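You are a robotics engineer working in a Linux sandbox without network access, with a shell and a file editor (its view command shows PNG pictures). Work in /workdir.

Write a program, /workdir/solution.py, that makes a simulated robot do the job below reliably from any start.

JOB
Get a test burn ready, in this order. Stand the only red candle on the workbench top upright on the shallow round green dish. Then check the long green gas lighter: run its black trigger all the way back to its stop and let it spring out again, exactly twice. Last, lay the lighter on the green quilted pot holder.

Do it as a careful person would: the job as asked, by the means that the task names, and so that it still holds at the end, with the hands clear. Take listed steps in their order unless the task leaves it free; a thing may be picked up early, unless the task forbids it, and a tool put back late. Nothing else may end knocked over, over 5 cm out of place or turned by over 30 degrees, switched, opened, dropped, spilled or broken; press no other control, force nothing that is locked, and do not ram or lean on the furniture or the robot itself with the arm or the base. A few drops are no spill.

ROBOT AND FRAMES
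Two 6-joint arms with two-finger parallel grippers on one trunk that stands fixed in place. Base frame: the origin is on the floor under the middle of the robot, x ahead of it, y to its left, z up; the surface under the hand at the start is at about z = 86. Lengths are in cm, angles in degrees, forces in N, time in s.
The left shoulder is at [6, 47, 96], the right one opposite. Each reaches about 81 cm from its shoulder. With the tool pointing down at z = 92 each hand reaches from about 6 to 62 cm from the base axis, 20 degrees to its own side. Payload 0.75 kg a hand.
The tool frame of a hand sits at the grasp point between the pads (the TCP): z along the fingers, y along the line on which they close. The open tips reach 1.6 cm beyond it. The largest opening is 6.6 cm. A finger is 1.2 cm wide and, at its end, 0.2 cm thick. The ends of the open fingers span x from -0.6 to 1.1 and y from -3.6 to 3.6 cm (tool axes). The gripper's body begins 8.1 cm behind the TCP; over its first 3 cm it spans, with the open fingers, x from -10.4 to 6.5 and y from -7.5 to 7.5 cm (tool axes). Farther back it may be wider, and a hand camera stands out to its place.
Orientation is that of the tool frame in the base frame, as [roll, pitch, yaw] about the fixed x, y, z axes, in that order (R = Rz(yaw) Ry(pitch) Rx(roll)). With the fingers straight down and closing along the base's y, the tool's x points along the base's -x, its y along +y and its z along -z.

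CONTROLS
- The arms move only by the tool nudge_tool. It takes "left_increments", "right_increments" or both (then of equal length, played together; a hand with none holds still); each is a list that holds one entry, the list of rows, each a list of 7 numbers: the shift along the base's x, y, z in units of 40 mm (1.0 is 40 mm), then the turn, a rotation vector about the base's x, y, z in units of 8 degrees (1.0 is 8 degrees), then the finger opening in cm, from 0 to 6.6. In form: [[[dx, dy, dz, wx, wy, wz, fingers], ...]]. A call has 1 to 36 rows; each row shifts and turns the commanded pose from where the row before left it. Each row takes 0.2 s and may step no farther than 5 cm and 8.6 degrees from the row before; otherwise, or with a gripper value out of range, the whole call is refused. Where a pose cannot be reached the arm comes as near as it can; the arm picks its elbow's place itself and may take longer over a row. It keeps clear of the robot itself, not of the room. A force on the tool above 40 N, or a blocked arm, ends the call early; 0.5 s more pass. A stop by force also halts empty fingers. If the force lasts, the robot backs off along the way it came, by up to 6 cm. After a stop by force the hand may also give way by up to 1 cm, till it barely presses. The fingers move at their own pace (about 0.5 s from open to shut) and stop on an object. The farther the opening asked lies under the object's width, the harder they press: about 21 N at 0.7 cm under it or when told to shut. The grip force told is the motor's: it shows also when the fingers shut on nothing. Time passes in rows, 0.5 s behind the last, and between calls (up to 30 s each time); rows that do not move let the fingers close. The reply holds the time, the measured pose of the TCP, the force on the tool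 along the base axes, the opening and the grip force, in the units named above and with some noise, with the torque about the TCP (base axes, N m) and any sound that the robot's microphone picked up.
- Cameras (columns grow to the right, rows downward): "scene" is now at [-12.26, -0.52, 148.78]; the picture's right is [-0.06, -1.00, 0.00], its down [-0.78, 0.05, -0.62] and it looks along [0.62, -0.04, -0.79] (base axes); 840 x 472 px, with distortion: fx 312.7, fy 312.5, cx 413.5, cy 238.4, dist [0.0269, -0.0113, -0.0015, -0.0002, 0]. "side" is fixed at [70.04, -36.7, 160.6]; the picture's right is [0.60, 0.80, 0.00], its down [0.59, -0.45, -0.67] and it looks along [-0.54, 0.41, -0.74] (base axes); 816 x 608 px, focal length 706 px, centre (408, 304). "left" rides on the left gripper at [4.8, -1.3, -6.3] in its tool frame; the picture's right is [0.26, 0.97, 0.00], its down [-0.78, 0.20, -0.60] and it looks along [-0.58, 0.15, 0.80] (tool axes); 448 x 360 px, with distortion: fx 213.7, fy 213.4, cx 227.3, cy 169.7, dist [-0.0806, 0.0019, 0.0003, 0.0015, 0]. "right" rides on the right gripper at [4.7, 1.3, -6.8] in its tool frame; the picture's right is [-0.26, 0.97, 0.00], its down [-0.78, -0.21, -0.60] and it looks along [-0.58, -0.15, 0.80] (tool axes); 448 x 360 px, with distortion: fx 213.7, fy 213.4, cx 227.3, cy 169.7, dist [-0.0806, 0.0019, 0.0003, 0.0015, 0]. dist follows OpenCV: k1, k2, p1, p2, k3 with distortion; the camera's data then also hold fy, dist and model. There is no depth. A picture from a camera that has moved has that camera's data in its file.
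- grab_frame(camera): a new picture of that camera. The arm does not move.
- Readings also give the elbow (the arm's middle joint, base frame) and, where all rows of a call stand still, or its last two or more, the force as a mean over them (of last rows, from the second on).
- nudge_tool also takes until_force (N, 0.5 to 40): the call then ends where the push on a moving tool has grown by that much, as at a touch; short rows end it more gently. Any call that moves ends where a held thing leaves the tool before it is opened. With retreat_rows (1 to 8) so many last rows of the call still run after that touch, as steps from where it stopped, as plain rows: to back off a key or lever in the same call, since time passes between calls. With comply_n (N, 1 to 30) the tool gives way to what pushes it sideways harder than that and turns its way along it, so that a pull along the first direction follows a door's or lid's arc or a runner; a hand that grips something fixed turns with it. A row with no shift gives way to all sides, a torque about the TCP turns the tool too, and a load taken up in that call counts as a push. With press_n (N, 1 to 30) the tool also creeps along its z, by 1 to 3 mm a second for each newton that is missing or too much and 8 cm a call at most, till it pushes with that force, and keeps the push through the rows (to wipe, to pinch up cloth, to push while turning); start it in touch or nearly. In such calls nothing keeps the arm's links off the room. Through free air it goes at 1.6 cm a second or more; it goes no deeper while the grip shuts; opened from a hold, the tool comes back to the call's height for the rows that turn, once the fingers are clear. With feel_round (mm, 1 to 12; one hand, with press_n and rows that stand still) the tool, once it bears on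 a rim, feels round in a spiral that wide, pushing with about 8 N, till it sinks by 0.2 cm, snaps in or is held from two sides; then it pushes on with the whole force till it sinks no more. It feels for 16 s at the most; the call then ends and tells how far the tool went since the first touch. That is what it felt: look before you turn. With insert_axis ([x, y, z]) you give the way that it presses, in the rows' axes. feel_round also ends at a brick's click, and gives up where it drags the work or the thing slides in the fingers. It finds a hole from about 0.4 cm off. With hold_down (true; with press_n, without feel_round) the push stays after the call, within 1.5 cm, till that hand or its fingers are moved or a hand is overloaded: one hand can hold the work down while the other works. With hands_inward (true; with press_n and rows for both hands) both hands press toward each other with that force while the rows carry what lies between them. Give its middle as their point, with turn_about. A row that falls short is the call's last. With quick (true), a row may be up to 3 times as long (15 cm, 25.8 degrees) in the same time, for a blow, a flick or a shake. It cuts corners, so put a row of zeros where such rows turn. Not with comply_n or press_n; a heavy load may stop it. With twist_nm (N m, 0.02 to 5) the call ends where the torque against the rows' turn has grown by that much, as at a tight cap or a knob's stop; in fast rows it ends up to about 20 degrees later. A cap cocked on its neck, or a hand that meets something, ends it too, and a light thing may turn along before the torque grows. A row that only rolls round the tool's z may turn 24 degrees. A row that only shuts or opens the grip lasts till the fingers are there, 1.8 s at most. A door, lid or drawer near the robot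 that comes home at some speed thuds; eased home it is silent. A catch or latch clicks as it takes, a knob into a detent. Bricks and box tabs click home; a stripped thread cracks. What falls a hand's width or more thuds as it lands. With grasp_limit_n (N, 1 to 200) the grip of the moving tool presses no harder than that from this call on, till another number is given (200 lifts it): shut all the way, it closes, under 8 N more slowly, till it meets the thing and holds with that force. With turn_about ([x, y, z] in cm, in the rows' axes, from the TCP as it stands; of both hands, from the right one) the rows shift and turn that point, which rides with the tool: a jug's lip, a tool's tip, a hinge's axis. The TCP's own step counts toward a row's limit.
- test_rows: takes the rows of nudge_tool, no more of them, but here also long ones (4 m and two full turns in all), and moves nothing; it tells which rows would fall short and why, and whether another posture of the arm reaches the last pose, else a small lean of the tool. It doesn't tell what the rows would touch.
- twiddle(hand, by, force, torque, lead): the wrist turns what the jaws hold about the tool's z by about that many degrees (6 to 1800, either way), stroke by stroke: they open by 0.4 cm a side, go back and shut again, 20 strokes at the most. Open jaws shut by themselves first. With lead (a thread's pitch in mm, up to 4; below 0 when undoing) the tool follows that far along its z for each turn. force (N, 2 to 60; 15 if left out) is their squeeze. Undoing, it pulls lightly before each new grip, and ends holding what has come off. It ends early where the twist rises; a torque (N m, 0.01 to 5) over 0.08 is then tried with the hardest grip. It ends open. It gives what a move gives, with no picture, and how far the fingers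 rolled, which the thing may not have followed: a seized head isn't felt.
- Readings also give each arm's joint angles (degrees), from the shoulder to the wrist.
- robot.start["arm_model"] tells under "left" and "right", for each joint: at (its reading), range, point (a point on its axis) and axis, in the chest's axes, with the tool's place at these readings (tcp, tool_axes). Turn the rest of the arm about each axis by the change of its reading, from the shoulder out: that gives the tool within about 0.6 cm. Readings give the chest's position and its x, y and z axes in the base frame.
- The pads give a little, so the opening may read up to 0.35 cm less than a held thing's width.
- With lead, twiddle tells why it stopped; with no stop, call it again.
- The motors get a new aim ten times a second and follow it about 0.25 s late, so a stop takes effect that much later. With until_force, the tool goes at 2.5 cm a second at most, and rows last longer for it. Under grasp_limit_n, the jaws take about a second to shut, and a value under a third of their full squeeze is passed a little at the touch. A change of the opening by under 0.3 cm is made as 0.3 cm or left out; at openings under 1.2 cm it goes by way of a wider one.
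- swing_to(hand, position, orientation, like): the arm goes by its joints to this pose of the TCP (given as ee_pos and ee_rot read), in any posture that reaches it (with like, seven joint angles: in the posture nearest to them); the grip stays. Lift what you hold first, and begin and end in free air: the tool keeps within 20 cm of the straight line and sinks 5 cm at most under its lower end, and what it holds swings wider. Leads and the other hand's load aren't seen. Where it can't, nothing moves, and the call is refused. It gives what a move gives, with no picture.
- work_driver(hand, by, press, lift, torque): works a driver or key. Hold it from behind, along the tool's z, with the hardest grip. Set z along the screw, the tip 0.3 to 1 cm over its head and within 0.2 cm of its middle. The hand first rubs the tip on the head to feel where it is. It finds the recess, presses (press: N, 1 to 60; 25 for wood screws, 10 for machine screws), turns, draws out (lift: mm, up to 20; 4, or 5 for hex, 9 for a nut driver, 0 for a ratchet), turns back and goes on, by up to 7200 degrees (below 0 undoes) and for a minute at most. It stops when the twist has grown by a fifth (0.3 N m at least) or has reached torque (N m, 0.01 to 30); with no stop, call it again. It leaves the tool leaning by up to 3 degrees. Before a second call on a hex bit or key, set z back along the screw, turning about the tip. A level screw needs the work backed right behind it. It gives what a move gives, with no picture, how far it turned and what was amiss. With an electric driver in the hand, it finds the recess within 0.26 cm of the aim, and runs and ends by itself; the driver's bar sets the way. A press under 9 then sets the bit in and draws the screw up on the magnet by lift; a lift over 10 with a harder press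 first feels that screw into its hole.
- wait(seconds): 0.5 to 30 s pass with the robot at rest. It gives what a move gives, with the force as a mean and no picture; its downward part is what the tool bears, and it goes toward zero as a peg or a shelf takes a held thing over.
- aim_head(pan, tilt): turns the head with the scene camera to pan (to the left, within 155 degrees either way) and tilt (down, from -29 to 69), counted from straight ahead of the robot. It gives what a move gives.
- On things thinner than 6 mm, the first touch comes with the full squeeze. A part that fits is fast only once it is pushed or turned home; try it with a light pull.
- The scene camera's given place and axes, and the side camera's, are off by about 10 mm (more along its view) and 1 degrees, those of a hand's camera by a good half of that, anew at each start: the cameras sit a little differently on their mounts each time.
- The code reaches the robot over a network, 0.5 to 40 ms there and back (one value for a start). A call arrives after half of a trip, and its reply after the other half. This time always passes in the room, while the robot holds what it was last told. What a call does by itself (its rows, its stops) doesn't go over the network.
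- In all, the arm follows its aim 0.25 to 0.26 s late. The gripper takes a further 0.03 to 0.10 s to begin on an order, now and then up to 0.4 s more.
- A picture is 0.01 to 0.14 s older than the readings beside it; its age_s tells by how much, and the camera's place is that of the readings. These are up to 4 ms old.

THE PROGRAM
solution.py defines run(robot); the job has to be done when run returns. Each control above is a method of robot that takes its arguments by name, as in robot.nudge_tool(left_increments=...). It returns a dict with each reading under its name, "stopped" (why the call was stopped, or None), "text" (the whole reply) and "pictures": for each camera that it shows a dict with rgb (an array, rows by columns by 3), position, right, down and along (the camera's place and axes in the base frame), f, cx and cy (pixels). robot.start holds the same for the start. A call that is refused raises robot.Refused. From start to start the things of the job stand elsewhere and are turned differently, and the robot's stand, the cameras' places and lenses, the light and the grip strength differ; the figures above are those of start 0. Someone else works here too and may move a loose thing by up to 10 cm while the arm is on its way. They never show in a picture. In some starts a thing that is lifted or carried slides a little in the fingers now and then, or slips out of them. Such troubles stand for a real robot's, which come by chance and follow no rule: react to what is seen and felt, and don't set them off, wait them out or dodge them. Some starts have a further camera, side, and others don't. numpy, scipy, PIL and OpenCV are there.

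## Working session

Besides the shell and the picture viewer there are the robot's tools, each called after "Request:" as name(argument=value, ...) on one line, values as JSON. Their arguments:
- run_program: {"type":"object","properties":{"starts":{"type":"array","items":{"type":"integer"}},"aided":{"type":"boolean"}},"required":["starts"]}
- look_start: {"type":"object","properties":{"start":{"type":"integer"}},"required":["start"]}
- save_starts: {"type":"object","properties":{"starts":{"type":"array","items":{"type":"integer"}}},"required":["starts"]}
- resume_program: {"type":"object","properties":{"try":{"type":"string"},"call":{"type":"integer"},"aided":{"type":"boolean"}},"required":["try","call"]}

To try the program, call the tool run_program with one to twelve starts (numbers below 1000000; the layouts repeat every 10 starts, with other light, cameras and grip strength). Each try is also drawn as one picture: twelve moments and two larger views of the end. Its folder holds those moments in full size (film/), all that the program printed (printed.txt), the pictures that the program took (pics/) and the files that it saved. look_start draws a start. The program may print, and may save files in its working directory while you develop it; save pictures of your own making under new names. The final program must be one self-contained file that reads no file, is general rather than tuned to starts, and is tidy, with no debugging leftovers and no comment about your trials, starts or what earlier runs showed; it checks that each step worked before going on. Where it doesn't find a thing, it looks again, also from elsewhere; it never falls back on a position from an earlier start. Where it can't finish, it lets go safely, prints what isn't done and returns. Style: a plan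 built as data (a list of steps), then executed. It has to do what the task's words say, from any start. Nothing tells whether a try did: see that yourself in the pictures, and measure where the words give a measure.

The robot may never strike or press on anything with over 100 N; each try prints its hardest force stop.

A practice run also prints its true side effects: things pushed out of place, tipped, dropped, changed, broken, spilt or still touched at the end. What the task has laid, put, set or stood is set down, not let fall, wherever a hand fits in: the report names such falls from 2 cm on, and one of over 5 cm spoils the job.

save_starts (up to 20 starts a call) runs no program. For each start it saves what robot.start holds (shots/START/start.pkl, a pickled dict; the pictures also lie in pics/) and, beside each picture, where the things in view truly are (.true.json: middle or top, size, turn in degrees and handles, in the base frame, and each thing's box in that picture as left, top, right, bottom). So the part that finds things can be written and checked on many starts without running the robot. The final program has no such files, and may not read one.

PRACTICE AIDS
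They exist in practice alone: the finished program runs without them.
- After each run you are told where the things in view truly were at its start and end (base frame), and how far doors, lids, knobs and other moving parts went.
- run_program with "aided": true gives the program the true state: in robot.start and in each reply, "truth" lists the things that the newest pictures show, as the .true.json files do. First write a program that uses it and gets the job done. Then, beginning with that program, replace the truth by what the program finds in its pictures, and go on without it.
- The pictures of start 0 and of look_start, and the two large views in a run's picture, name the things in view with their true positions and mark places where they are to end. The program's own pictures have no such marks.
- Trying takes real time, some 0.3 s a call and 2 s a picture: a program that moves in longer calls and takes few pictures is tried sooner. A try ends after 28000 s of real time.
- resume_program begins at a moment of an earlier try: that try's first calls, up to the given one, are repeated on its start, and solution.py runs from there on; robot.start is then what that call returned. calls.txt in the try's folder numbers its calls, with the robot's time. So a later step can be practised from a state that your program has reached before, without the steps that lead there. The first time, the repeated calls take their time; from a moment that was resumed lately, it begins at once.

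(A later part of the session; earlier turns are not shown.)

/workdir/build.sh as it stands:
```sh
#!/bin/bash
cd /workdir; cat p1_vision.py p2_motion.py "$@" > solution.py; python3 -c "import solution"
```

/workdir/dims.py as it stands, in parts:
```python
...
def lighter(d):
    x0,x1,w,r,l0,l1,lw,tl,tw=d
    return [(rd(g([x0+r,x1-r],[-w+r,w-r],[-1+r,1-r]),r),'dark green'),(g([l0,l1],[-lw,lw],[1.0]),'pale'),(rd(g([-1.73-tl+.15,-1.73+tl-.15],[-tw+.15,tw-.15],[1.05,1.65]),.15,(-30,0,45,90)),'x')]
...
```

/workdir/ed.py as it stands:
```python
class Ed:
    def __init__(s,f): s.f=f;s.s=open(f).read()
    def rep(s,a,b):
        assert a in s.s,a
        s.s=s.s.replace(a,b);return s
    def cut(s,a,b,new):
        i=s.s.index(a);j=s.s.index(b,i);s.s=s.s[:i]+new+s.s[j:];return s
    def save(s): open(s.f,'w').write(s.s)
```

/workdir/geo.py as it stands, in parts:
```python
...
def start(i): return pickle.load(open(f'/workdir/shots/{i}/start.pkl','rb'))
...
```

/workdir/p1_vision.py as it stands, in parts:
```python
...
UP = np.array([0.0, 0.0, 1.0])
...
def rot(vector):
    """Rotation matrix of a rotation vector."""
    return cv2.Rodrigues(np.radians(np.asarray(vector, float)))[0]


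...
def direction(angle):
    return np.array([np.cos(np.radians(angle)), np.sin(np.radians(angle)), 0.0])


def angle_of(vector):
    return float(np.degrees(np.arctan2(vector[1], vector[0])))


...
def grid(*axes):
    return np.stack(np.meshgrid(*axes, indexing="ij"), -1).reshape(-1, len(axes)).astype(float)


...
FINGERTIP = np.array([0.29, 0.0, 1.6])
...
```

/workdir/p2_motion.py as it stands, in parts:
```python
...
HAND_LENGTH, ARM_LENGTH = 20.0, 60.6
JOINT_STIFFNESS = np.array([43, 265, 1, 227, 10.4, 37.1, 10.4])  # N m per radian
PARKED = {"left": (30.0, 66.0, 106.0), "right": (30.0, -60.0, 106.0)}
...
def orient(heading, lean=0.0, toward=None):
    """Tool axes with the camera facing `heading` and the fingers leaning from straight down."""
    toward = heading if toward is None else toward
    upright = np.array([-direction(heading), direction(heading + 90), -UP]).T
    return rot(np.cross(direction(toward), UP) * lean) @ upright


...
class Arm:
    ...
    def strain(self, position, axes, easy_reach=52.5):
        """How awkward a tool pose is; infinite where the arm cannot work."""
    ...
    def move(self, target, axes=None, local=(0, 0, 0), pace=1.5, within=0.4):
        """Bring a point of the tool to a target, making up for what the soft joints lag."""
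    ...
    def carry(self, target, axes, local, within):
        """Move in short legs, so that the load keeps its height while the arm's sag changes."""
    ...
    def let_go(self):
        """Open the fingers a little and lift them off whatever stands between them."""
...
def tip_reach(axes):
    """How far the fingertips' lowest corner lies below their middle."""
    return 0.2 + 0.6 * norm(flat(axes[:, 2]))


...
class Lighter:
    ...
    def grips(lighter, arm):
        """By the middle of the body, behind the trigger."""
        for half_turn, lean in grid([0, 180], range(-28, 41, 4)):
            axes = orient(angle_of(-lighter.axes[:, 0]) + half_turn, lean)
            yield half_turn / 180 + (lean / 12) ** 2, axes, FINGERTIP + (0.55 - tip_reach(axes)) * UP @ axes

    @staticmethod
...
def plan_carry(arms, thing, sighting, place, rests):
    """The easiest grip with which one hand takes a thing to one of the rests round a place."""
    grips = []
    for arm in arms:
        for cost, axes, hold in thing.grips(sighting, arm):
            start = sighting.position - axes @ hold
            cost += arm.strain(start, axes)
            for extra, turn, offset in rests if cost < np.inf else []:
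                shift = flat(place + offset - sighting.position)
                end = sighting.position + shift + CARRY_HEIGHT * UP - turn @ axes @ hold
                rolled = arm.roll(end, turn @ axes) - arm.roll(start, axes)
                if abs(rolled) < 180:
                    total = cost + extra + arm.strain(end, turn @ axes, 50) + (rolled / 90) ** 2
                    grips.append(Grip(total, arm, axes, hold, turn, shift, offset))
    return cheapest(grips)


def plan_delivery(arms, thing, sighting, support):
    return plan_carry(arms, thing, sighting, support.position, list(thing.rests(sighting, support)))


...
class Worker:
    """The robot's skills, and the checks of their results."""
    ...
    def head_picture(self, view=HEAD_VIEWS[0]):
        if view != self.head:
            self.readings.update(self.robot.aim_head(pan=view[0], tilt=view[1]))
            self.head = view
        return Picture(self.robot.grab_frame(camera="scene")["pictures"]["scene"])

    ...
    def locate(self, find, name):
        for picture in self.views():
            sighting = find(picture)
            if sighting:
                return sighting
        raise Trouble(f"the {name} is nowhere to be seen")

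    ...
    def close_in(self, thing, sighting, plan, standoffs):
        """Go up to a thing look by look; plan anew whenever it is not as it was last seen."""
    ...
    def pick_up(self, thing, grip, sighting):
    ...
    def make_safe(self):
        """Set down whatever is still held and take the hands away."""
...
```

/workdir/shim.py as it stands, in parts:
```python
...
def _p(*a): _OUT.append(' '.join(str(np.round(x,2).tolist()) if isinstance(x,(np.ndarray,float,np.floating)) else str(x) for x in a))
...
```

```bash
cd /workdir; python3 rep.py 011; grep -n "STEP\|STOP" runs/011_start13/out.txt | cut -c1-100; sed -n 22,112p runs/011_start13/out.txt | cut -c1-190
```

```text
011_start10 r28/0 l9/-5 l9/-6 l12/-6  [c8 f12 e15 F24 d0.0 t0] [c8 f15 e15 F22 d0.0 t0] q {'dish': 0.85, 'cand': 0.89, 'gas': 0.63, 'hold': 0.51} carry [4.5 3.7] rel [0.0, 0.0] Fmax 23 [] [0.9473684210526315, 1.0]
011_start11 r16/0 r12/17 r12/20 l4/136  [c12 f15 e18 F26 d0.0 t0] [c12 f15 e18 F24 d0.1 t0] q {'dish': 0.84, 'cand': 0.77, 'gas': 0.63, 'hold': 0.6} carry [2.2 4.3] rel [0.0, 0.0] Fmax 28 [] [1.0, 0.9736842105263158]
011_start12 r24/0 r28/0 l0/2 l0/0 l0/2  [c12 f12 e18 F26 d0.1 t0] [c12 f12 e18 F25 d0.1 t0] q {'dish': 0.63, 'cand': 0.64, 'gas': 0.63, 'hold': 0.57} carry [4.3 4.5] rel [0.0, 0.0] Fmax 31 [] [1.0, 1.0]
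011_start13 r36/0 r0/49 r16/0 l27/-32 l24/-32 l32/-39  [c8 f12 e15 F25 d0.0 t0] [c8 f12 e15 F23 d0.1 t0] q {'dish': 0.72, 'cand': 0.89, 'gas': 0.77, 'hold': 0.49} carry [6.8 4.6] rel [0.0, 6.2, 0.0, 0.2] Fmax 39 ['24 deliver slip', '49 deliver force', '51 deliver force', '53 deliver force'] [1.0, 0.9736842105263158]
011_start14 r16/0 l18/51 l21/52 l24/59  [c12 f15 e18 F30 d0.1 t0] [c12 f15 e24 F36 d0.1 t0] q {'dish': 0.84, 'cand': 0.9, 'gas': 0.65, 'hold': 0.58} carry [4.4 4.6] rel [0.0, 0.0] Fmax 30 [] [1.0, 1.0]
011_start15 r36/0 l9/0 l6/-2 l0/0  [c8 f12 e15 F22 d0.1 t0] [c8 f12 e15 F26 d0.1 t0] q {'dish': 0.67, 'cand': 0.74, 'gas': 0.63, 'hold': 0.62} carry [4.5 4.3] rel [0.0, 0.0] Fmax 24 [] [1.0, 1.0]
011_start16 r16/0 r16/0 l12/-1 l9/4 l12/-1  [c8 f12 e15 F22 d0.1 t0] [c8 f12 e15 F21 d0.1 t0] q {'dish': 0.72, 'cand': 0.89, 'gas': 0.74, 'hold': 0.55} carry [4.  4.4] rel [0.0, 0.0, 0.1] Fmax 22 ['23 deliver slip'] [0.9868421052631579, 0.8947368421052632]
011_start17 r28/0 r44/0 l9/-11 l12/-11 l12/-12  [c8 f12 e15 F21 d0.1 t0] [c12 f12 e18 F27 d0.1 t0] q {'dish': 0.67, 'cand': 0.87, 'gas': 0.75, 'hold': 0.63} carry [4.5 4.8] rel [0.0, 0.0] Fmax 26 [] [1.0, 0.9868421052631579]
011_start18 r48/0 r40/0 l3/0 l0/0 l4/0  [c8 f15 e18 F27 d0.1 t0] [c8 f15 e18 F27 d0.0 t0] q {'dish': (0.6, 1), 'cand': 0.74, 'gas': 0.71, 'hold': 0.58} carry [4.4 4.1] rel [0.0, 0.0] Fmax 24 [] [1.0, 1.0]
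011_start19 l44/-26 r36/0 r36/0 l0/0 l3/0 l0/0  [c8 f12 e15 F22 d0.1 t0] [c8 f12 e15 F24 d0.0 t0] q {'dish': 0.71, 'cand': 0.94, 'gas': 0.69, 'hold': 0.8} carry [4.2 4.1] rel [0.0, 0.0, 0.0, 0.1] Fmax 22 ['21 deliver slip', '41 deliver slip'] [1.0, 1.0]
1:STEP stand the red candle on the dish
31:24 deliver r 6  [38.38, -9.83, 95.22] [-179.8, 36.1, -139.8] [-0.3, -1.0, 0.6] 0.0 | [38.7, -14.6
63:49 deliver r 4  [30.48, -16.73, 95.41] [-108.0, -78.0, -111.1] [-2.9, -3.3, 4.2] 3.6 | [31.5, -18
65:51 deliver r 3  [30.3, -16.75, 95.55] [-104.3, -78.7, -114.9] [-7.8, 2.5, 32.0] 3.6 | [31.3, -18.
67:53 deliver r 3  [30.26, -16.73, 95.57] [-103.6, -78.6, -115.6] [-0.6, -0.9, 0.9] 3.6 | [31.3, -18
131:STEP work the trigger the first time
158:STEP work the trigger the second time
183:STEP lay the lighter on the pot holder
254:STEP leave both in place with the hands clear
16 pick_up r 4  [46.06, 0.74, 90.87] [179.8, 36.4, -132.2] [-15.4, -17.1, -1.1] 6.6 | [46.4, 0.1, 89.2] 80.0 0 -0.0 
17 pick_up r 1  [46.17, 0.55, 90.79] [-179.8, 36.0, -132.2] [-15.0, -16.0, -1.5] 6.6 | [46.4, 0.1, 89.2] 80.0 0 -0.0 
18 PIC 7 pick_up right
   FIT q 0.76 [-0.08, -0.05, 0.05]
19 pick_up/grip r 1  [46.23, 0.57, 90.84] [-179.8, 36.1, -132.1] [-6.0, -6.0, 2.5] 3.63 | [46.5, 0.1, 89.2] 80.0 1 -0.0 
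20 pick_up r 4  [46.24, 0.38, 91.92] [-179.7, 34.0, -132.6] [-4.1, -6.7, -7.3] 3.63 | [46.4, -0.1, 90.3] 80.0 2 -0.0 
21 pick_up r 3  [46.25, 0.54, 93.25] [179.9, 35.0, -132.2] [-0.8, 0.2, -9.8] 3.63 | [46.4, 0.1, 91.6] 80.0 1 -0.0 
22 pick_up r 1  [46.25, 0.54, 94.17] [180.0, 35.1, -132.1] [-1.8, -1.8, -9.8] 3.63 | [46.4, 0.1, 92.5] 80.0 1 -0.0 
23 deliver r 3  [43.99, -2.76, 95.3] [-179.9, 36.0, -134.5] [14.2, 16.5, -0.8] 3.63 | [44.2, -3.2, 93.6] 78.0 1 -0.0 
24 deliver r 6  [38.38, -9.83, 95.22] [-179.8, 36.1, -139.8] [-0.3, -1.0, 0.6] 0.0 | [38.7, -14.6, 87.9] 2.0 90 -0.0 STOP stopped in row 6 (right hand): the held thing left the tool; the com
25 make_safe/let_go/grip r 1  [38.39, -9.84, 95.23] [-179.8, 36.1, -139.8] [-0.1, -1.2, 0.7] 2.4 | [38.7, -14.6, 87.9] 2.0 90 -0.0 
26 make_safe/park r 4  [37.4, -11.1, 99.66] [-179.5, 34.7, -139.9] [0.0, -1.7, -9.8] 2.4 | [38.7, -14.6, 87.9] 2.0 90 -0.0 
27 make_safe/park r 15  [29.92, -59.41, 107.92] [178.9, 2.1, -179.9] [-9.4, 6.0, -10.3] 6.57 | [38.7, -14.6, 87.9] 2.0 90 -0.0 
28 PIC 8 locate scene
   FIND candle dish q 0.78 [33.99, -19.41, 86.0] x [1.0, 0.04, 0.0] z [-0.0, -0.0, 1.0] err [2.39, -0.01, 0.0]
29 PIC 9 locate scene
   FIND red candle q 0.92 [41.31, -13.84, 87.9] x [0.0, -0.0, -1.0] z [0.05, -1.0, 0.0] err [2.61, 0.76, 0.0]
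   PLAN red candle 0.65 right head 92.9 lean 0.0 roll 49.69 turn [-83.04, -39.42, 35.18] [-7.32, -5.57, 0.0] [0.0, 0.0, 0.0]
30 close_in r 16  [41.58, -16.21, 99.88] [179.9, 0.0, -87.6] [-15.5, -13.6, -7.5] 6.57 | [38.7, -14.6, 87.9] 2.0 90 -0.0 
31 close_in r 1  [41.47, -15.71, 99.98] [179.7, -0.2, -87.0] [-15.6, -13.9, -6.9] 6.57 | [38.7, -14.6, 87.9] 2.0 90 -0.0 
32 PIC 10 close_in right
   FIND red candle q 0.96 [38.92, -14.14, 87.67] x [-0.01, 0.04, -1.0] z [0.08, -1.0, -0.04] err [0.22, 0.46, -0.23]
33 close_in r 4  [39.27, -15.13, 93.6] [179.0, -0.8, -84.8] [16.3, 15.5, 1.2] 6.57 | [38.7, -14.6, 87.9] 2.0 90 -0.0 
34 close_in r 1  [38.94, -14.77, 94.59] [-180.0, -0.1, -85.4] [12.7, 11.1, -1.9] 6.57 | [38.7, -14.6, 87.9] 2.0 90 -0.0 
35 PIC 11 close_in right
   FIT q 0.84 [-0.1, 0.32, 0.02]
36 close_in r 2  [38.75, -14.37, 93.31] [-178.9, 0.8, -85.4] [7.7, 6.3, 4.7] 6.57 | [38.7, -14.6, 87.9] 2.0 90 -0.0 
37 close_in r 1  [38.7, -14.24, 92.4] [-179.5, 0.4, -86.1] [-0.5, -1.2, 4.1] 6.57 | [38.7, -14.6, 87.9] 2.0 90 -0.0 
38 PIC 12 close_in right
   FIT q 0.91 [-0.05, 0.02, 0.1]
39 pick_up r 1  [38.7, -14.11, 91.3] [179.9, -0.1, -85.5] [-2.2, -3.1, 3.7] 6.57 | [38.7, -14.6, 87.9] 2.0 90 -0.0 
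40 pick_up r 4  [38.99, -13.59, 89.08] [-180.0, 0.3, -85.1] [2.8, 3.1, 5.8] 6.57 | [38.7, -14.6, 87.9] 2.0 90 -0.0 
41 pick_up r 1  [38.8, -13.49, 88.89] [-179.9, 0.1, -84.7] [3.1, 3.4, 6.0] 6.57 | [38.7, -14.6, 87.9] 2.0 90 -0.0 
42 PIC 13 pick_up right
   FIT q 0.8 [-0.06, 0.08, 0.04]
43 pick_up/grip r 1  [38.8, -13.49, 88.84] [-179.8, 0.0, -84.7] [5.8, 5.4, 9.8] 3.63 | [38.8, -14.6, 87.9] 2.0 90 -0.0 
44 pick_up r 4  [38.32, -13.93, 89.85] [177.9, -1.9, -85.1] [-1.4, -2.2, -10.4] 3.63 | [38.3, -15.1, 88.9] 5.0 88 -0.0 
45 pick_up r 3  [38.75, -13.41, 92.19] [179.8, -0.1, -85.1] [1.6, 1.2, -7.8] 3.63 | [38.7, -14.5, 91.2] 2.0 90 -0.0 
46 deliver r 3  [37.74, -13.91, 92.8] [-171.6, -10.6, -78.3] [13.3, 16.7, -1.0] 3.63 | [38.0, -15.2, 91.9] 41.0 80 -0.0 
47 deliver r 6  [35.0, -15.67, 93.41] [-160.1, -37.4, -69.9] [3.8, 4.6, 2.8] 3.6 | [35.7, -17.4, 92.7] 97.0 53 -0.0 
48 deliver r 6  [32.41, -17.61, 92.52] [-158.7, -69.2, -64.3] [2.1, 4.8, 2.7] 3.6 | [33.4, -19.5, 92.6] 109.0 21 -0.0 
49 deliver r 4  [30.48, -16.73, 95.41] [-108.0, -78.0, -111.1] [-2.9, -3.3, 4.2] 3.6 | [31.5, -18.5, 95.8] 114.0 13 -0.0 STOP stopped in row 4 (right hand): the force on the tool passed its 
50 deliver r 3  [30.39, -16.82, 95.43] [-107.3, -78.6, -112.0] [-8.4, 10.7, 34.9] 3.6 | [31.4, -18.6, 95.9] 114.0 13 -0.0 
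51 deliver r 3  [30.3, -16.75, 95.55] [-104.3, -78.7, -114.9] [-7.8, 2.5, 32.0] 3.6 | [31.3, -18.5, 96.0] 114.0 13 -0.0 STOP stopped in row 2 (right hand): the force on the tool passed its l
52 deliver r 3  [30.28, -16.76, 95.54] [-104.5, -78.7, -114.7] [-6.0, 12.9, 36.6] 3.6 | [31.3, -18.5, 96.0] 114.0 13 -0.0 
53 deliver r 3  [30.26, -16.73, 95.57] [-103.6, -78.6, -115.6] [-0.6, -0.9, 0.9] 3.6 | [31.3, -18.5, 96.0] 114.0 13 -0.0 STOP stopped in row 2 (right hand): the force on the tool passed its 
54 make_safe/set_down r 1  [30.23, -16.78, 95.51] [-103.9, -78.5, -115.3] [-1.7, -4.6, 5.9] 3.6 | [31.2, -18.6, 96.0] 114.0 13 -0.0 
55 make_safe/set_down r 1  [30.23, -16.79, 95.5] [-104.0, -78.5, -115.3] [-2.8, -7.6, 7.6] 3.6 | [31.2, -18.6, 96.0] 114.0 13 -0.0 
56 make_safe/set_down r 1  [30.23, -16.79, 95.5] [-104.1, -78.4, -115.3] [-4.3, -8.8, 10.6] 3.6 | [31.2, -18.6, 96.0] 114.0 13 -0.0 
57 make_safe/set_down r 1  [30.22, -16.79, 95.48] [-104.1, -78.3, -115.2] [-5.6, -12.0, 16.3] 3.6 | [31.2, -18.6, 96.0] 114.0 13 -0.0 
58 make_safe/set_down r 1  [30.21, -16.8, 95.46] [-104.2, -78.2, -115.1] [-7.1, -19.4, 19.7] 3.6 | [31.2, -18.6, 96.0] 114.0 13 -0.0 
59 make_safe/set_down r 1  [30.19, -16.8, 95.46] [-104.3, -78.1, -115.1] [-8.4, -21.6, 24.1] 3.6 | [31.2, -18.6, 95.9] 113.0 13 -0.0 
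60 make_safe/set_down r 1  [30.18, -16.81, 95.45] [-104.5, -78.1, -115.0] [-10.4, -25.1, 27.6] 3.6 | [31.2, -18.6, 95.9] 113.0 13 -0.0 
61 make_safe/set_down r 1  [30.17, -16.82, 95.46] [-104.4, -78.1, -115.1] [-6.2, -14.5, 14.2] 3.6 | [31.2, -18.6, 95.9] 113.0 13 -0.0 
62 make_safe/let_go/grip r 1  [30.16, -16.82, 95.48] [-104.2, -78.2, -115.3] [-0.2, -1.2, 1.4] 6.0 | [31.5, -18.1, 89.7] 113.0 3 -0.0 
63 make_safe/park r 4  [30.46, -16.48, 99.06] [-103.2, -80.4, -115.9] [-1.1, -4.0, -8.4] 6.0 | [31.5, -18.1, 89.7] 113.0 3 -0.0 
64 make_safe/park r 30  [29.73, -59.84, 107.21] [179.8, 0.4, 177.8] [-9.2, 6.5, -9.4] 6.6 | [31.5, -18.1, 89.7] 113.0 3 -0.0 
65 PIC 14 locate scene
   FIND candle dish q 0.84 [34.0, -19.25, 86.0] x [1.0, -0.01, 0.0] z [-0.0, 0.0, 1.0] err [2.4, 0.15, 0.0]
66 PIC 15 locate scene
   FIND red candle q 0.98 [34.26, -18.15, 88.6] x [1.0, -0.01, 0.0] z [-0.0, -0.0, 1.0] err [2.76, -0.05, -0.5]
   PLAN red candle 1.78 right head 45.6 lean 16.0 roll 0.0 turn [0.0, 0.0, 0.0] [-0.26, -1.1, 0.0] [0.0, 0.0, 0.0]
67 close_in r 13  [30.46, -22.46, 100.7] [179.9, 15.1, -135.0] [-8.6, -10.1, -3.8] 6.6 | [31.5, -18.1, 89.7] 113.0 3 -0.0 
68 close_in r 1  [30.78, -21.83, 100.58] [179.9, 16.1, -134.7] [-7.1, -10.6, -3.6] 6.6 | [31.5, -18.1, 89.7] 113.0 3 -0.0 
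69 PIC 16 close_in right
   FIND red candle q 0.91 [31.77, -17.81, 89.11] x [1.0, -0.05, 0.05] z [-0.05, -0.04, 1.0] err [0.27, 0.29, 0.01]
70 close_in r 4  [29.94, -19.27, 97.05] [-179.9, 17.0, -134.0] [2.1, 0.2, 7.4] 6.6 | [31.5, -18.1, 89.7] 113.0 3 -0.0 
71 close_in r 1  [29.82, -19.57, 96.58] [-179.8, 16.4, -134.3] [2.0, 2.7, 5.3] 6.6 | [31.5, -18.1, 89.7] 113.0 3 -0.0 
72 PIC 17 close_in right
   FIT q 0.99 [-0.08, 0.15, 0.16]
73 close_in r 2  [30.62, -18.91, 94.25] [-180.0, 15.7, -134.3] [1.1, 2.5, 6.7] 6.6 | [31.5, -18.1, 89.7] 113.0 3 -0.0 
74 PIC 18 close_in right
   FIT q 0.94 [-0.08, -0.02, -0.01]
75 pick_up r 1  [30.89, -18.6, 93.52] [179.9, 15.7, -134.3] [2.0, 1.7, 6.9] 6.6 | [31.5, -18.1, 89.7] 113.0 3 -0.0 
76 pick_up r 4  [31.57, -17.83, 91.08] [179.9, 15.8, -134.8] [-1.4, -2.9, 4.8] 6.6 | [31.5, -18.1, 89.7] 113.0 3 -0.0 
77 pick_up r 1  [31.52, -17.8, 91.01] [180.0, 15.7, -134.4] [-8.9, -9.9, -2.1] 6.6 | [31.5, -18.1, 89.7] 113.0 3 -0.0 
78 pick_up r 1  [31.63, -17.67, 91.29] [180.0, 15.6, -134.4] [-8.7, -10.2, -3.4] 6.6 | [31.5, -18.1, 89.7] 113.0 3 -0.0 
79 PIC 19 pick_up right
   FIT q 0.9 [-0.03, 0.08, -0.02]
80 pick_up/grip r 1  [31.57, -17.6, 91.3] [180.0, 15.7, -134.4] [-6.2, -8.0, 0.7] 3.63 | [31.5, -18.0, 89.7] 112.0 3 -0.0 
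81 pick_up r 4  [31.45, -17.75, 93.34] [-179.8, 14.3, -134.3] [0.0, -0.4, -11.0] 3.63 | [31.3, -18.2, 91.7] 113.0 2 -0.0 
82 pick_up r 2  [31.65, -17.65, 94.51] [-179.9, 15.7, -134.2] [-2.0, 0.2, -9.6] 3.63 | [31.5, -18.0, 92.9] 113.0 3 -0.0 
83 deliver r 1  [31.78, -18.33, 95.73] [179.7, 17.1, -134.8] [10.0, 12.2, 0.0] 3.63 | [31.7, -18.7, 94.1] 112.0 5 -0.0 
84 deliver r 1  [31.52, -18.87, 95.33] [-179.8, 16.3, -134.4] [11.4, 11.8, -1.6] 3.63 | [31.4, -19.2, 93.7] 113.0 4 -0.0 
85 PIC 20 deliver right
   FIT q 0.97 [-0.02, -0.01, 0.0]
   FIND candle dish q 0.98 [31.83, -19.23, 86.38] x [1.0, 0.0, 0.02] z [-0.02, 0.03, 1.0] err [0.23, 0.17, 0.38]
86 deliver r 2  [31.34, -19.28, 93.99] [179.9, 17.1, -134.3] [1.6, 4.9, 6.0] 3.63 | [31.2, -19.6, 92.3] 113.0 5 -0.0 
87 deliver r 1  [31.65, -19.54, 92.68] [179.9, 15.4, -134.3] [-10.5, -8.7, -2.0] 3.63 | [31.5, -19.9, 91.0] 109.0 3 -0.0 
88 deliver r 1  [32.01, -19.22, 93.09] [179.9, 15.5, -134.3] [-10.0, -10.0, -3.9] 3.63 | [31.9, -19.6, 91.4] 109.0 3 -0.0 
89 PIC 21 deliver right
```

```bash
cd /workdir && cat > /tmp/e.py <<'EOF'
import sys;sys.path.insert(0,'/workdir')
from ed import Ed
Ed('p2_motion.py').rep('''JOINT_STIFFNESS =''','''GRIPPER_BODY = grid([-10.4, 6.5], [-7.5, 7.5], [-8.1])
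JOINT_STIFFNESS =''').rep('''                if abs(rolled) < 180:
''','''                if abs(rolled) < 180 and (GRIPPER_BODY @ (turn @ axes)[2]).min() > -1.2:
''').rep('''        """By the middle of the body, behind the trigger."""
        for half_turn, lean in grid([0, 180], range(-28, 41, 4)):
            axes = orient(angle_of(-lighter.axes[:, 0]) + half_turn, lean)
            yield half_turn / 180 + (lean / 12) ** 2, axes, FINGERTIP + (0.55 - tip_reach(axes)) * UP @ axes
''','''        """By the body, behind the trigger; farther behind it when it faces a finger."""
        behind = lighter.axes[:, 0] * (0 if lighter.axes[2, 2] > 0.7 else 1.2)
        for half_turn, lean in grid([0, 180], range(-28, 41, 4)):
            axes = orient(angle_of(-lighter.axes[:, 0]) + half_turn, lean)
            hold = FINGERTIP + (behind + (0.55 - tip_reach(axes)) * UP) @ axes
            yield half_turn / 180 + (lean / 12) ** 2, axes, hold
''').save()
EOF
python3 /tmp/e.py
cat > stage_c.py <<'EOF'

def _before(r):
    rng=np.random.default_rng(int(r.start['pictures']['scene']['rgb'].sum())+SEED)
    w=Worker(r);_S['step']=0
    dish=w.locate(find_dish,'dish')
    def plan(s): return plan_delivery(w.arms,Candle,s,dish)
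    try:
        g,s=w.close_in(Candle,w.locate(find_candle,'c'),plan,(11,6,3.2));a=g.arm
        w.pick_up(Candle,g,s)
        place=s.position+rng.uniform(.3,1)*g.shift+rng.uniform(-3,3)*direction(angle_of(g.shift)+90)
        a.carry(place+5*UP,g.axes,g.hold,1.5)
        for _ in range(500):
            turn=rot(UP*rng.uniform(-160,160))@rot(g.axes[:,1]*rng.choice([-50,50]));ax=turn@g.axes
            if a.strain(place+5*UP,ax)<30 and (GRIPPER_BODY@ax[2]).min()>-1.2: break
        a.carry(place+4.5*UP,ax,g.hold,1.5)
        a.move(place+2*UP,ax,g.hold,within=1)
        a.let_go()
    except Trouble as e: _p('staging',e)
    w.make_safe()
    t=_T.get('red candle');w.head_picture();t=_T.get('red candle')
    if t: print('staged',t['centre'],t['tilt'])
    r.start={**r.start,**w.readings};del _OUT[:]
    return r
SEED=0
EOF
./build.sh shim.py stage_c.py
```

```text
(no output)
```

Request:
run_program(starts=[10,12,14,15,17,18], aided=true)

```text
start 10: the program ran to its end; ended at 207 s after 200 calls; force stops 0; side effects: none; picture: runs/012_start10/film.png
truly, at the start (base frame, cm): red candle middle [44.3, 0.7, 89.2], turned 28.0 degrees; candle dish middle [30.1, -22.3, 86.8], turned -102.0 degrees; lighter trigger middle [26.6, 0.3, 88.4], slid to -0.0 (shut 0.0, open 0.5); long gas lighter middle [26.0, 1.9, 87.0], turned 19.0 degrees; pot holder middle [32.0, 31.9, 86.6], turned 73.0 degrees; nail middle [52.7, 15.2, 90.2], turned -90.0 degrees; kitchen scale tare button middle [49.1, -25.0, 87.9], slid to -0.0 (shut 0.0, open 0.2); nail middle [52.7, 20.8, 90.2], turned -90.0 degrees; wicked tealight cup middle [51.5, 8.6, 87.3], turned -90.0 degrees; wicked tealight cup middle [51.9, 2.8, 87.3], turned -90.0 degrees; silicone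 candle mould middle [55.5, 18.0, 89.4], turned -90.0 degrees; nail middle [58.3, 15.2, 90.2], turned -90.0 degrees; nail middle [58.3, 20.8, 90.2], turned -90.0 degrees; kitchen scale middle [58.0, -19.9, 86.9], turned -93.0 degrees; wicked tealight cup middle [57.7, 8.6, 87.3], turned -90.0 degrees; wicked tealight cup middle [58.1, 2.8, 87.3], turned -90.0 degrees
truly, at the end (base frame, cm): red candle middle [30.0, -22.5, 89.7], turned 22.0 degrees; candle dish middle [30.1, -22.3, 86.8], turned -102.0 degrees; lighter trigger middle [33.0, 32.3, 89.5], slid to -0.0 (shut 0.0, open 0.5); long gas lighter middle [32.1, 33.8, 88.1], turned 31.0 degrees; pot holder middle [32.0, 31.9, 86.6], turned 73.0 degrees; enamel saucepan middle [60.6, 64.5, 90.4], turned 52.0 degrees; tool drawer middle [43.2, 59.7, 73.1], slid to 0.0 (shut 0.0, open 38.0); kitchen scale tare button middle [49.1, -25.0, 87.9], slid to -0.0 (shut 0.0, open 0.2)
truly, parts that move: lighter trigger slides from 0 (shut) to 5 (open) mm: -0 at the start, -0 to 5 on the way, -0 at the end; kitchen scale tare button slides from 0 (shut) to 2 (open) mm: -0 at the start, -0 to -0 on the way, -0 at the end; tool drawer slides from 0 (shut) to 380 (open) mm: 0 at the start, 0 to 0 on the way, 0 at the end; packing drawer slides from 0 (shut) to 380 (open) mm: 0 at the start, 0 to 0 on the way, 0 at the end
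staged [40.6, -4.1, 89.2] 0
Trying to lay the lighter on the pot holder: it slipped out of the fingers
Done.

start 12: the program ran to its end; ended at 178 s after 175 calls; force stops 0; side effects: none; picture: runs/012_start12/film.png
truly, at the start (base frame, cm): red candle middle [40.7, 1.6, 89.2], turned -141.0 degrees; candle dish middle [33.2, -22.9, 86.8], turned 177.0 degrees; lighter trigger middle [25.1, 18.3, 88.4], slid to -0.0 (shut 0.0, open 0.5); long gas lighter middle [26.1, 16.8, 87.0], turned -147.0 degrees; pot holder middle [31.5, 42.4, 86.6], turned 16.0 degrees; wicked tealight cup middle [46.6, 7.7, 87.3], turned -90.0 degrees; wicked tealight cup middle [46.2, 13.5, 87.3], turned -90.0 degrees; kitchen scale tare button middle [43.8, -20.0, 87.9], slid to -0.0 (shut 0.0, open 0.2); nail middle [52.7, 25.2, 90.2], turned -90.0 degrees; wicked tealight cup middle [52.8, 7.7, 87.3], turned -90.0 degrees; silicone candle mould middle [55.5, 28.0, 89.4], turned -90.0 degrees; kitchen scale middle [52.7, -15.0, 86.9], turned -93.0 degrees; wicked tealight cup middle [52.4, 13.5, 87.3], turned -90.0 degrees; second mould cavity middle [52.7, 25.2, 87.1], slid to -0.0 (shut 0.0, open 0.0); packing drawer middle [43.2, 9.9, 73.1], slid to 0.0 (shut 0.0, open 38.0)
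truly, at the end (base frame, cm): red candle middle [32.7, -23.2, 89.7], turned 162.0 degrees; candle dish middle [33.2, -22.9, 86.8], turned 177.0 degrees; lighter trigger middle [32.2, 41.5, 89.4], slid to -0.0 (shut 0.0, open 0.5); long gas lighter middle [31.6, 40.0, 88.0], turned 157.0 degrees; pot holder middle [31.5, 42.4, 86.6], turned 16.0 degrees; enamel saucepan middle [60.6, 74.5, 90.4], turned 52.0 degrees; tool drawer middle [43.2, 69.7, 73.1], slid to 0.0 (shut 0.0, open 38.0)
truly, parts that move: lighter trigger slides from 0 (shut) to 5 (open) mm: -0 at the start, -0 to 5 on the way, -0 at the end; kitchen scale tare button slides from 0 (shut) to 2 (open) mm: -0 at the start, -0 to -0 on the way, -0 at the end; second mould cavity slides from 0 (shut) to 0 (open) mm: -0 at the start, -0 to -0 on the way, -0 at the end; packing drawer slides from 0 (shut) to 380 (open) mm: 0 at the start, 0 to 0 on the way, 0 at the end; tool drawer slides from 0 (shut) to 380 (open) mm: 0 at the start, 0 to 0 on the way, 0 at the end
staged [34.8, -21.4, 88.4] 90
Done.

start 14: the program ran to its end; ended at 193 s after 185 calls; force stops 0; side effects: none; picture: runs/012_start14/film.png
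truly, at the start (base frame, cm): red candle middle [46.0, -10.9, 89.2], turned -139.0 degrees; candle dish middle [34.5, -24.4, 86.8], turned -19.0 degrees; lighter trigger middle [43.3, 6.2, 88.4], slid to -0.0 (shut 0.0, open 0.5); long gas lighter middle [41.6, 6.0, 87.0], turned 96.0 degrees; pot holder middle [33.6, 20.7, 86.6], turned -178.0 degrees; nail middle [57.7, 20.2, 90.2], turned -90.0 degrees; wicked tealight cup middle [56.5, 2.5, 87.3], turned -90.0 degrees; wicked tealight cup middle [56.9, -3.3, 87.3], turned -90.0 degrees; silicone candle mould middle [60.5, 23.0, 89.4], turned -90.0 degrees; kitchen scale tare button middle [54.1, -31.0, 87.9], slid to -0.0 (shut 0.0, open 0.2); packing drawer middle [48.2, 4.9, 73.1], slid to 0.0 (shut 0.0, open 38.0); wicked tealight cup middle [62.7, 2.5, 87.3], turned -90.0 degrees; wicked tealight cup middle [63.1, -3.3, 87.3], turned -90.0 degrees; kitchen scale middle [63.0, -26.0, 86.9], turned -93.0 degrees
truly, at the end (base frame, cm): red candle middle [34.3, -23.7, 89.7], turned 65.0 degrees; candle dish middle [34.5, -24.4, 86.8], turned -19.0 degrees; lighter trigger middle [33.9, 21.6, 89.4], slid to -0.0 (shut 0.0, open 0.5); long gas lighter middle [32.6, 20.5, 88.1], turned 130.0 degrees; pot holder middle [33.6, 20.7, 86.6], turned -178.0 degrees; enamel saucepan middle [65.6, 69.5, 90.4], turned 52.0 degrees; tool drawer middle [48.2, 64.7, 73.1], slid to 0.0 (shut 0.0, open 38.0); kitchen scale tare button middle [54.1, -31.0, 87.9], slid to -0.0 (shut 0.0, open 0.2)
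truly, parts that move: lighter trigger slides from 0 (shut) to 5 (open) mm: -0 at the start, -0 to 5 on the way, -0 at the end; kitchen scale tare button slides from 0 (shut) to 2 (open) mm: -0 at the start, -0 to -0 on the way, -0 at the end; packing drawer slides from 0 (shut) to 380 (open) mm: 0 at the start, 0 to 0 on the way, 0 at the end; tool drawer slides from 0 (shut) to 380 (open) mm: 0 at the start, 0 to 0 on the way, 0 at the end
staged [51.4, -15.6, 87.9] 90
Done.

start 15: the program ran to its end; ended at 240 s after 229 calls; force stops 0; side effects: none; picture: runs/012_start15/film.png
truly, at the start (base frame, cm): red candle middle [55.2, -7.0, 89.2], turned 96.0 degrees; candle dish middle [39.8, -18.0, 86.8], turned -97.0 degrees; lighter trigger middle [40.3, 11.4, 88.4], slid to -0.0 (shut 0.0, open 0.5); long gas lighter middle [41.5, 10.2, 87.0], turned -135.0 degrees; pot holder middle [42.5, 39.2, 86.6], turned -68.0 degrees; wicked tealight cup middle [55.5, 8.5, 87.3], turned -90.0 degrees; wicked tealight cup middle [55.9, 2.7, 87.3], turned -90.0 degrees; nail middle [62.7, 20.2, 90.2], turned -90.0 degrees; nail middle [62.7, 25.8, 90.2], turned -90.0 degrees; wicked tealight cup middle [61.7, 8.5, 87.3], turned -90.0 degrees; silicone candle mould middle [65.5, 23.0, 89.4], turned -90.0 degrees; wicked tealight cup middle [62.1, 2.7, 87.3], turned -90.0 degrees; nail middle [68.3, 20.2, 90.2], turned -90.0 degrees; nail middle [68.3, 25.8, 90.2], turned -90.0 degrees; fourth mould cavity middle [68.3, 20.2, 87.1], slid to -0.0 (shut 0.0, open 0.0); packing drawer middle [53.2, 4.9, 73.1], slid to 0.0 (shut 0.0, open 38.0)
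truly, at the end (base frame, cm): red candle middle [38.8, -16.9, 89.7], turned 140.0 degrees; candle dish middle [39.8, -18.0, 86.8], turned -97.0 degrees; lighter trigger middle [41.1, 39.2, 89.4], slid to -0.0 (shut 0.0, open 0.5); long gas lighter middle [40.6, 37.6, 88.1], turned 165.0 degrees; pot holder middle [42.5, 39.2, 86.6], turned -68.0 degrees; tool drawer middle [53.2, 64.7, 73.1], slid to 0.0 (shut 0.0, open 38.0); enamel saucepan middle [70.6, 69.5, 90.4], turned 52.0 degrees
truly, parts that move: lighter trigger slides from 0 (shut) to 5 (open) mm: -0 at the start, -0 to 5 on the way, -0 at the end; fourth mould cavity slides from 0 (shut) to 0 (open) mm: -0 at the start, -0 to -0 on the way, -0 at the end; packing drawer slides from 0 (shut) to 380 (open) mm: 0 at the start, 0 to 0 on the way, 0 at the end; tool drawer slides from 0 (shut) to 380 (open) mm: 0 at the start, 0 to 0 on the way, 0 at the end; kitchen scale tare button slides from 0 (shut) to 2 (open) mm: -0 at the start, -0 to -0 on the way, -0 at the end
staged [41.5, 6.0, 87.9] 90
Trying to stand the red candle on the dish: the check did not pass
Done.

start 17: the program ran to its end; ended at 369 s after 395 calls; force stops 0; side effects: red candle tipped; picture: runs/012_start17/film.png
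truly, at the start (base frame, cm): red candle middle [48.3, -2.6, 89.2], turned 32.0 degrees; candle dish middle [34.7, -17.4, 86.8], turned -122.0 degrees; lighter trigger middle [32.7, 2.1, 88.4], slid to -0.0 (shut 0.0, open 0.5); long gas lighter middle [32.2, 3.7, 87.0], turned 18.0 degrees; pot holder middle [44.2, 42.4, 86.6], turned -3.0 degrees; nail middle [57.7, 25.2, 90.2], turned -90.0 degrees; wicked tealight cup middle [56.5, 10.5, 87.3], turned -90.0 degrees; nail middle [57.7, 30.8, 90.2], turned -90.0 degrees; second mould cavity middle [57.7, 25.2, 87.1], slid to -0.0 (shut 0.0, open 0.0); wicked tealight cup middle [56.9, 4.7, 87.3], turned -90.0 degrees; silicone candle mould middle [60.5, 28.0, 89.4], turned -90.0 degrees; first mould cavity middle [57.7, 30.8, 87.1], slid to -0.0 (shut 0.0, open 0.0); nail middle [63.3, 25.2, 90.2], turned -90.0 degrees; nail middle [63.3, 30.8, 90.2], turned -90.0 degrees; wicked tealight cup middle [62.7, 10.5, 87.3], turned -90.0 degrees; fourth mould cavity middle [63.3, 25.2, 87.1], slid to -0.0 (shut 0.0, open 0.0)
truly, at the end (base frame, cm): red candle middle [44.0, -9.0, 87.9], turned -154.0 degrees; candle dish middle [34.7, -17.4, 86.8], turned -122.0 degrees; lighter trigger middle [32.7, 2.1, 88.4], slid to -0.0 (shut 0.0, open 0.5); long gas lighter middle [32.2, 3.7, 87.0], turned 18.0 degrees; pot holder middle [44.2, 42.4, 86.6], turned -3.0 degrees; enamel saucepan middle [65.6, 74.5, 90.4], turned 52.0 degrees; tool drawer middle [48.3, 69.7, 73.1], slid to 0.0 (shut 0.0, open 38.0)
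truly, parts that move: lighter trigger slides from 0 (shut) to 5 (open) mm: -0 at the start, -0 to -0 on the way, -0 at the end; second mould cavity slides from 0 (shut) to 0 (open) mm: -0 at the start, -0 to -0 on the way, -0 at the end; first mould cavity slides from 0 (shut) to 0 (open) mm: -0 at the start, -0 to -0 on the way, -0 at the end; fourth mould cavity slides from 0 (shut) to 0 (open) mm: -0 at the start, -0 to -0 on the way, -0 at the end; tool drawer slides from 0 (shut) to 380 (open) mm: 0 at the start, 0 to 0 on the way, 0 at the end; kitchen scale tare button slides from 0 (shut) to 2 (open) mm: -0 at the start, -0 to -0 on the way, -0 at the end; packing drawer slides from 0 (shut) to 380 (open) mm: 0 at the start, 0 to 0 on the way, 0 at the end
staged [42.4, -8.5, 87.9] 90
Trying to stand the red candle on the dish: the green dish could not be reached and made out from above
Trying to stand the red candle on the dish: the green dish could not be reached and made out from above
Trying to stand the red candle on the dish: the green dish could not be reached and made out from above
Trying to stand the red candle on the dish: the green dish could not be reached and made out from above
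Trying to stand the red candle on the dish: the green dish could not be reached and made out from above
Trying to stand the red candle on the dish: the green dish could not be reached and made out from above
Not done: stand the red candle on the dish; work the trigger the first time; work the trigger the second time; lay the lighter on the pot holder; leave both in place with the hands clear

start 18: the program ran to its end; ended at 193 s after 186 calls; force stops 0; side effects: none; picture: runs/012_start18/film.png
truly, at the start (base frame, cm): red candle middle [42.0, 9.7, 89.2], turned 126.0 degrees; candle dish middle [25.8, -15.7, 86.8], turned 128.0 degrees; lighter trigger middle [29.0, 5.4, 88.4], slid to -0.0 (shut 0.0, open 0.5); long gas lighter middle [28.1, 6.9, 87.0], turned 31.0 degrees; pot holder middle [32.3, 43.0, 86.6], turned 13.0 degrees; nail middle [52.7, 25.8, 90.2], turned -90.0 degrees; silicone candle mould middle [55.5, 23.0, 89.4], turned -90.0 degrees; wicked tealight cup middle [51.5, 12.3, 87.3], turned -90.0 degrees; kitchen scale tare button middle [49.1, -21.2, 87.9], slid to -0.0 (shut 0.0, open 0.2); wicked tealight cup middle [57.7, 12.3, 87.3], turned -90.0 degrees; wicked tealight cup middle [51.9, 6.5, 87.3], turned -90.0 degrees; wicked tealight cup middle [58.1, 6.5, 87.3], turned -90.0 degrees; kitchen scale middle [58.0, -16.2, 86.9], turned -93.0 degrees; battery cap middle [72.1, 48.2, 87.0], turned 167.0 degrees; enamel saucepan middle [60.6, 69.5, 90.4], turned 52.0 degrees; probe thermometer middle [67.5, 52.8, 86.6], turned 167.0 degrees
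truly, at the end (base frame, cm): red candle middle [25.5, -15.3, 89.7], turned 25.0 degrees; candle dish middle [25.8, -15.7, 86.8], turned 128.0 degrees; lighter trigger middle [32.0, 41.3, 89.5], slid to -0.0 (shut 0.0, open 0.5); long gas lighter middle [30.6, 42.3, 88.1], turned 54.0 degrees; pot holder middle [32.3, 43.0, 86.6], turned 13.0 degrees; enamel saucepan middle [60.6, 69.5, 90.4], turned 52.0 degrees; tool drawer middle [43.2, 64.7, 73.1], slid to 0.0 (shut 0.0, open 38.0)
truly, parts that move: lighter trigger slides from 0 (shut) to 5 (open) mm: -0 at the start, -0 to 5 on the way, -0 at the end; kitchen scale tare button slides from 0 (shut) to 2 (open) mm: -0 at the start, -0 to -0 on the way, -0 at the end; tool drawer slides from 0 (shut) to 380 (open) mm: 0 at the start, 0 to 0 on the way, 0 at the end; packing drawer slides from 0 (shut) to 380 (open) mm: 0 at the start, 0 to 0 on the way, 0 at the end
staged [35.4, -7.3, 87.9] 90
Done.
```

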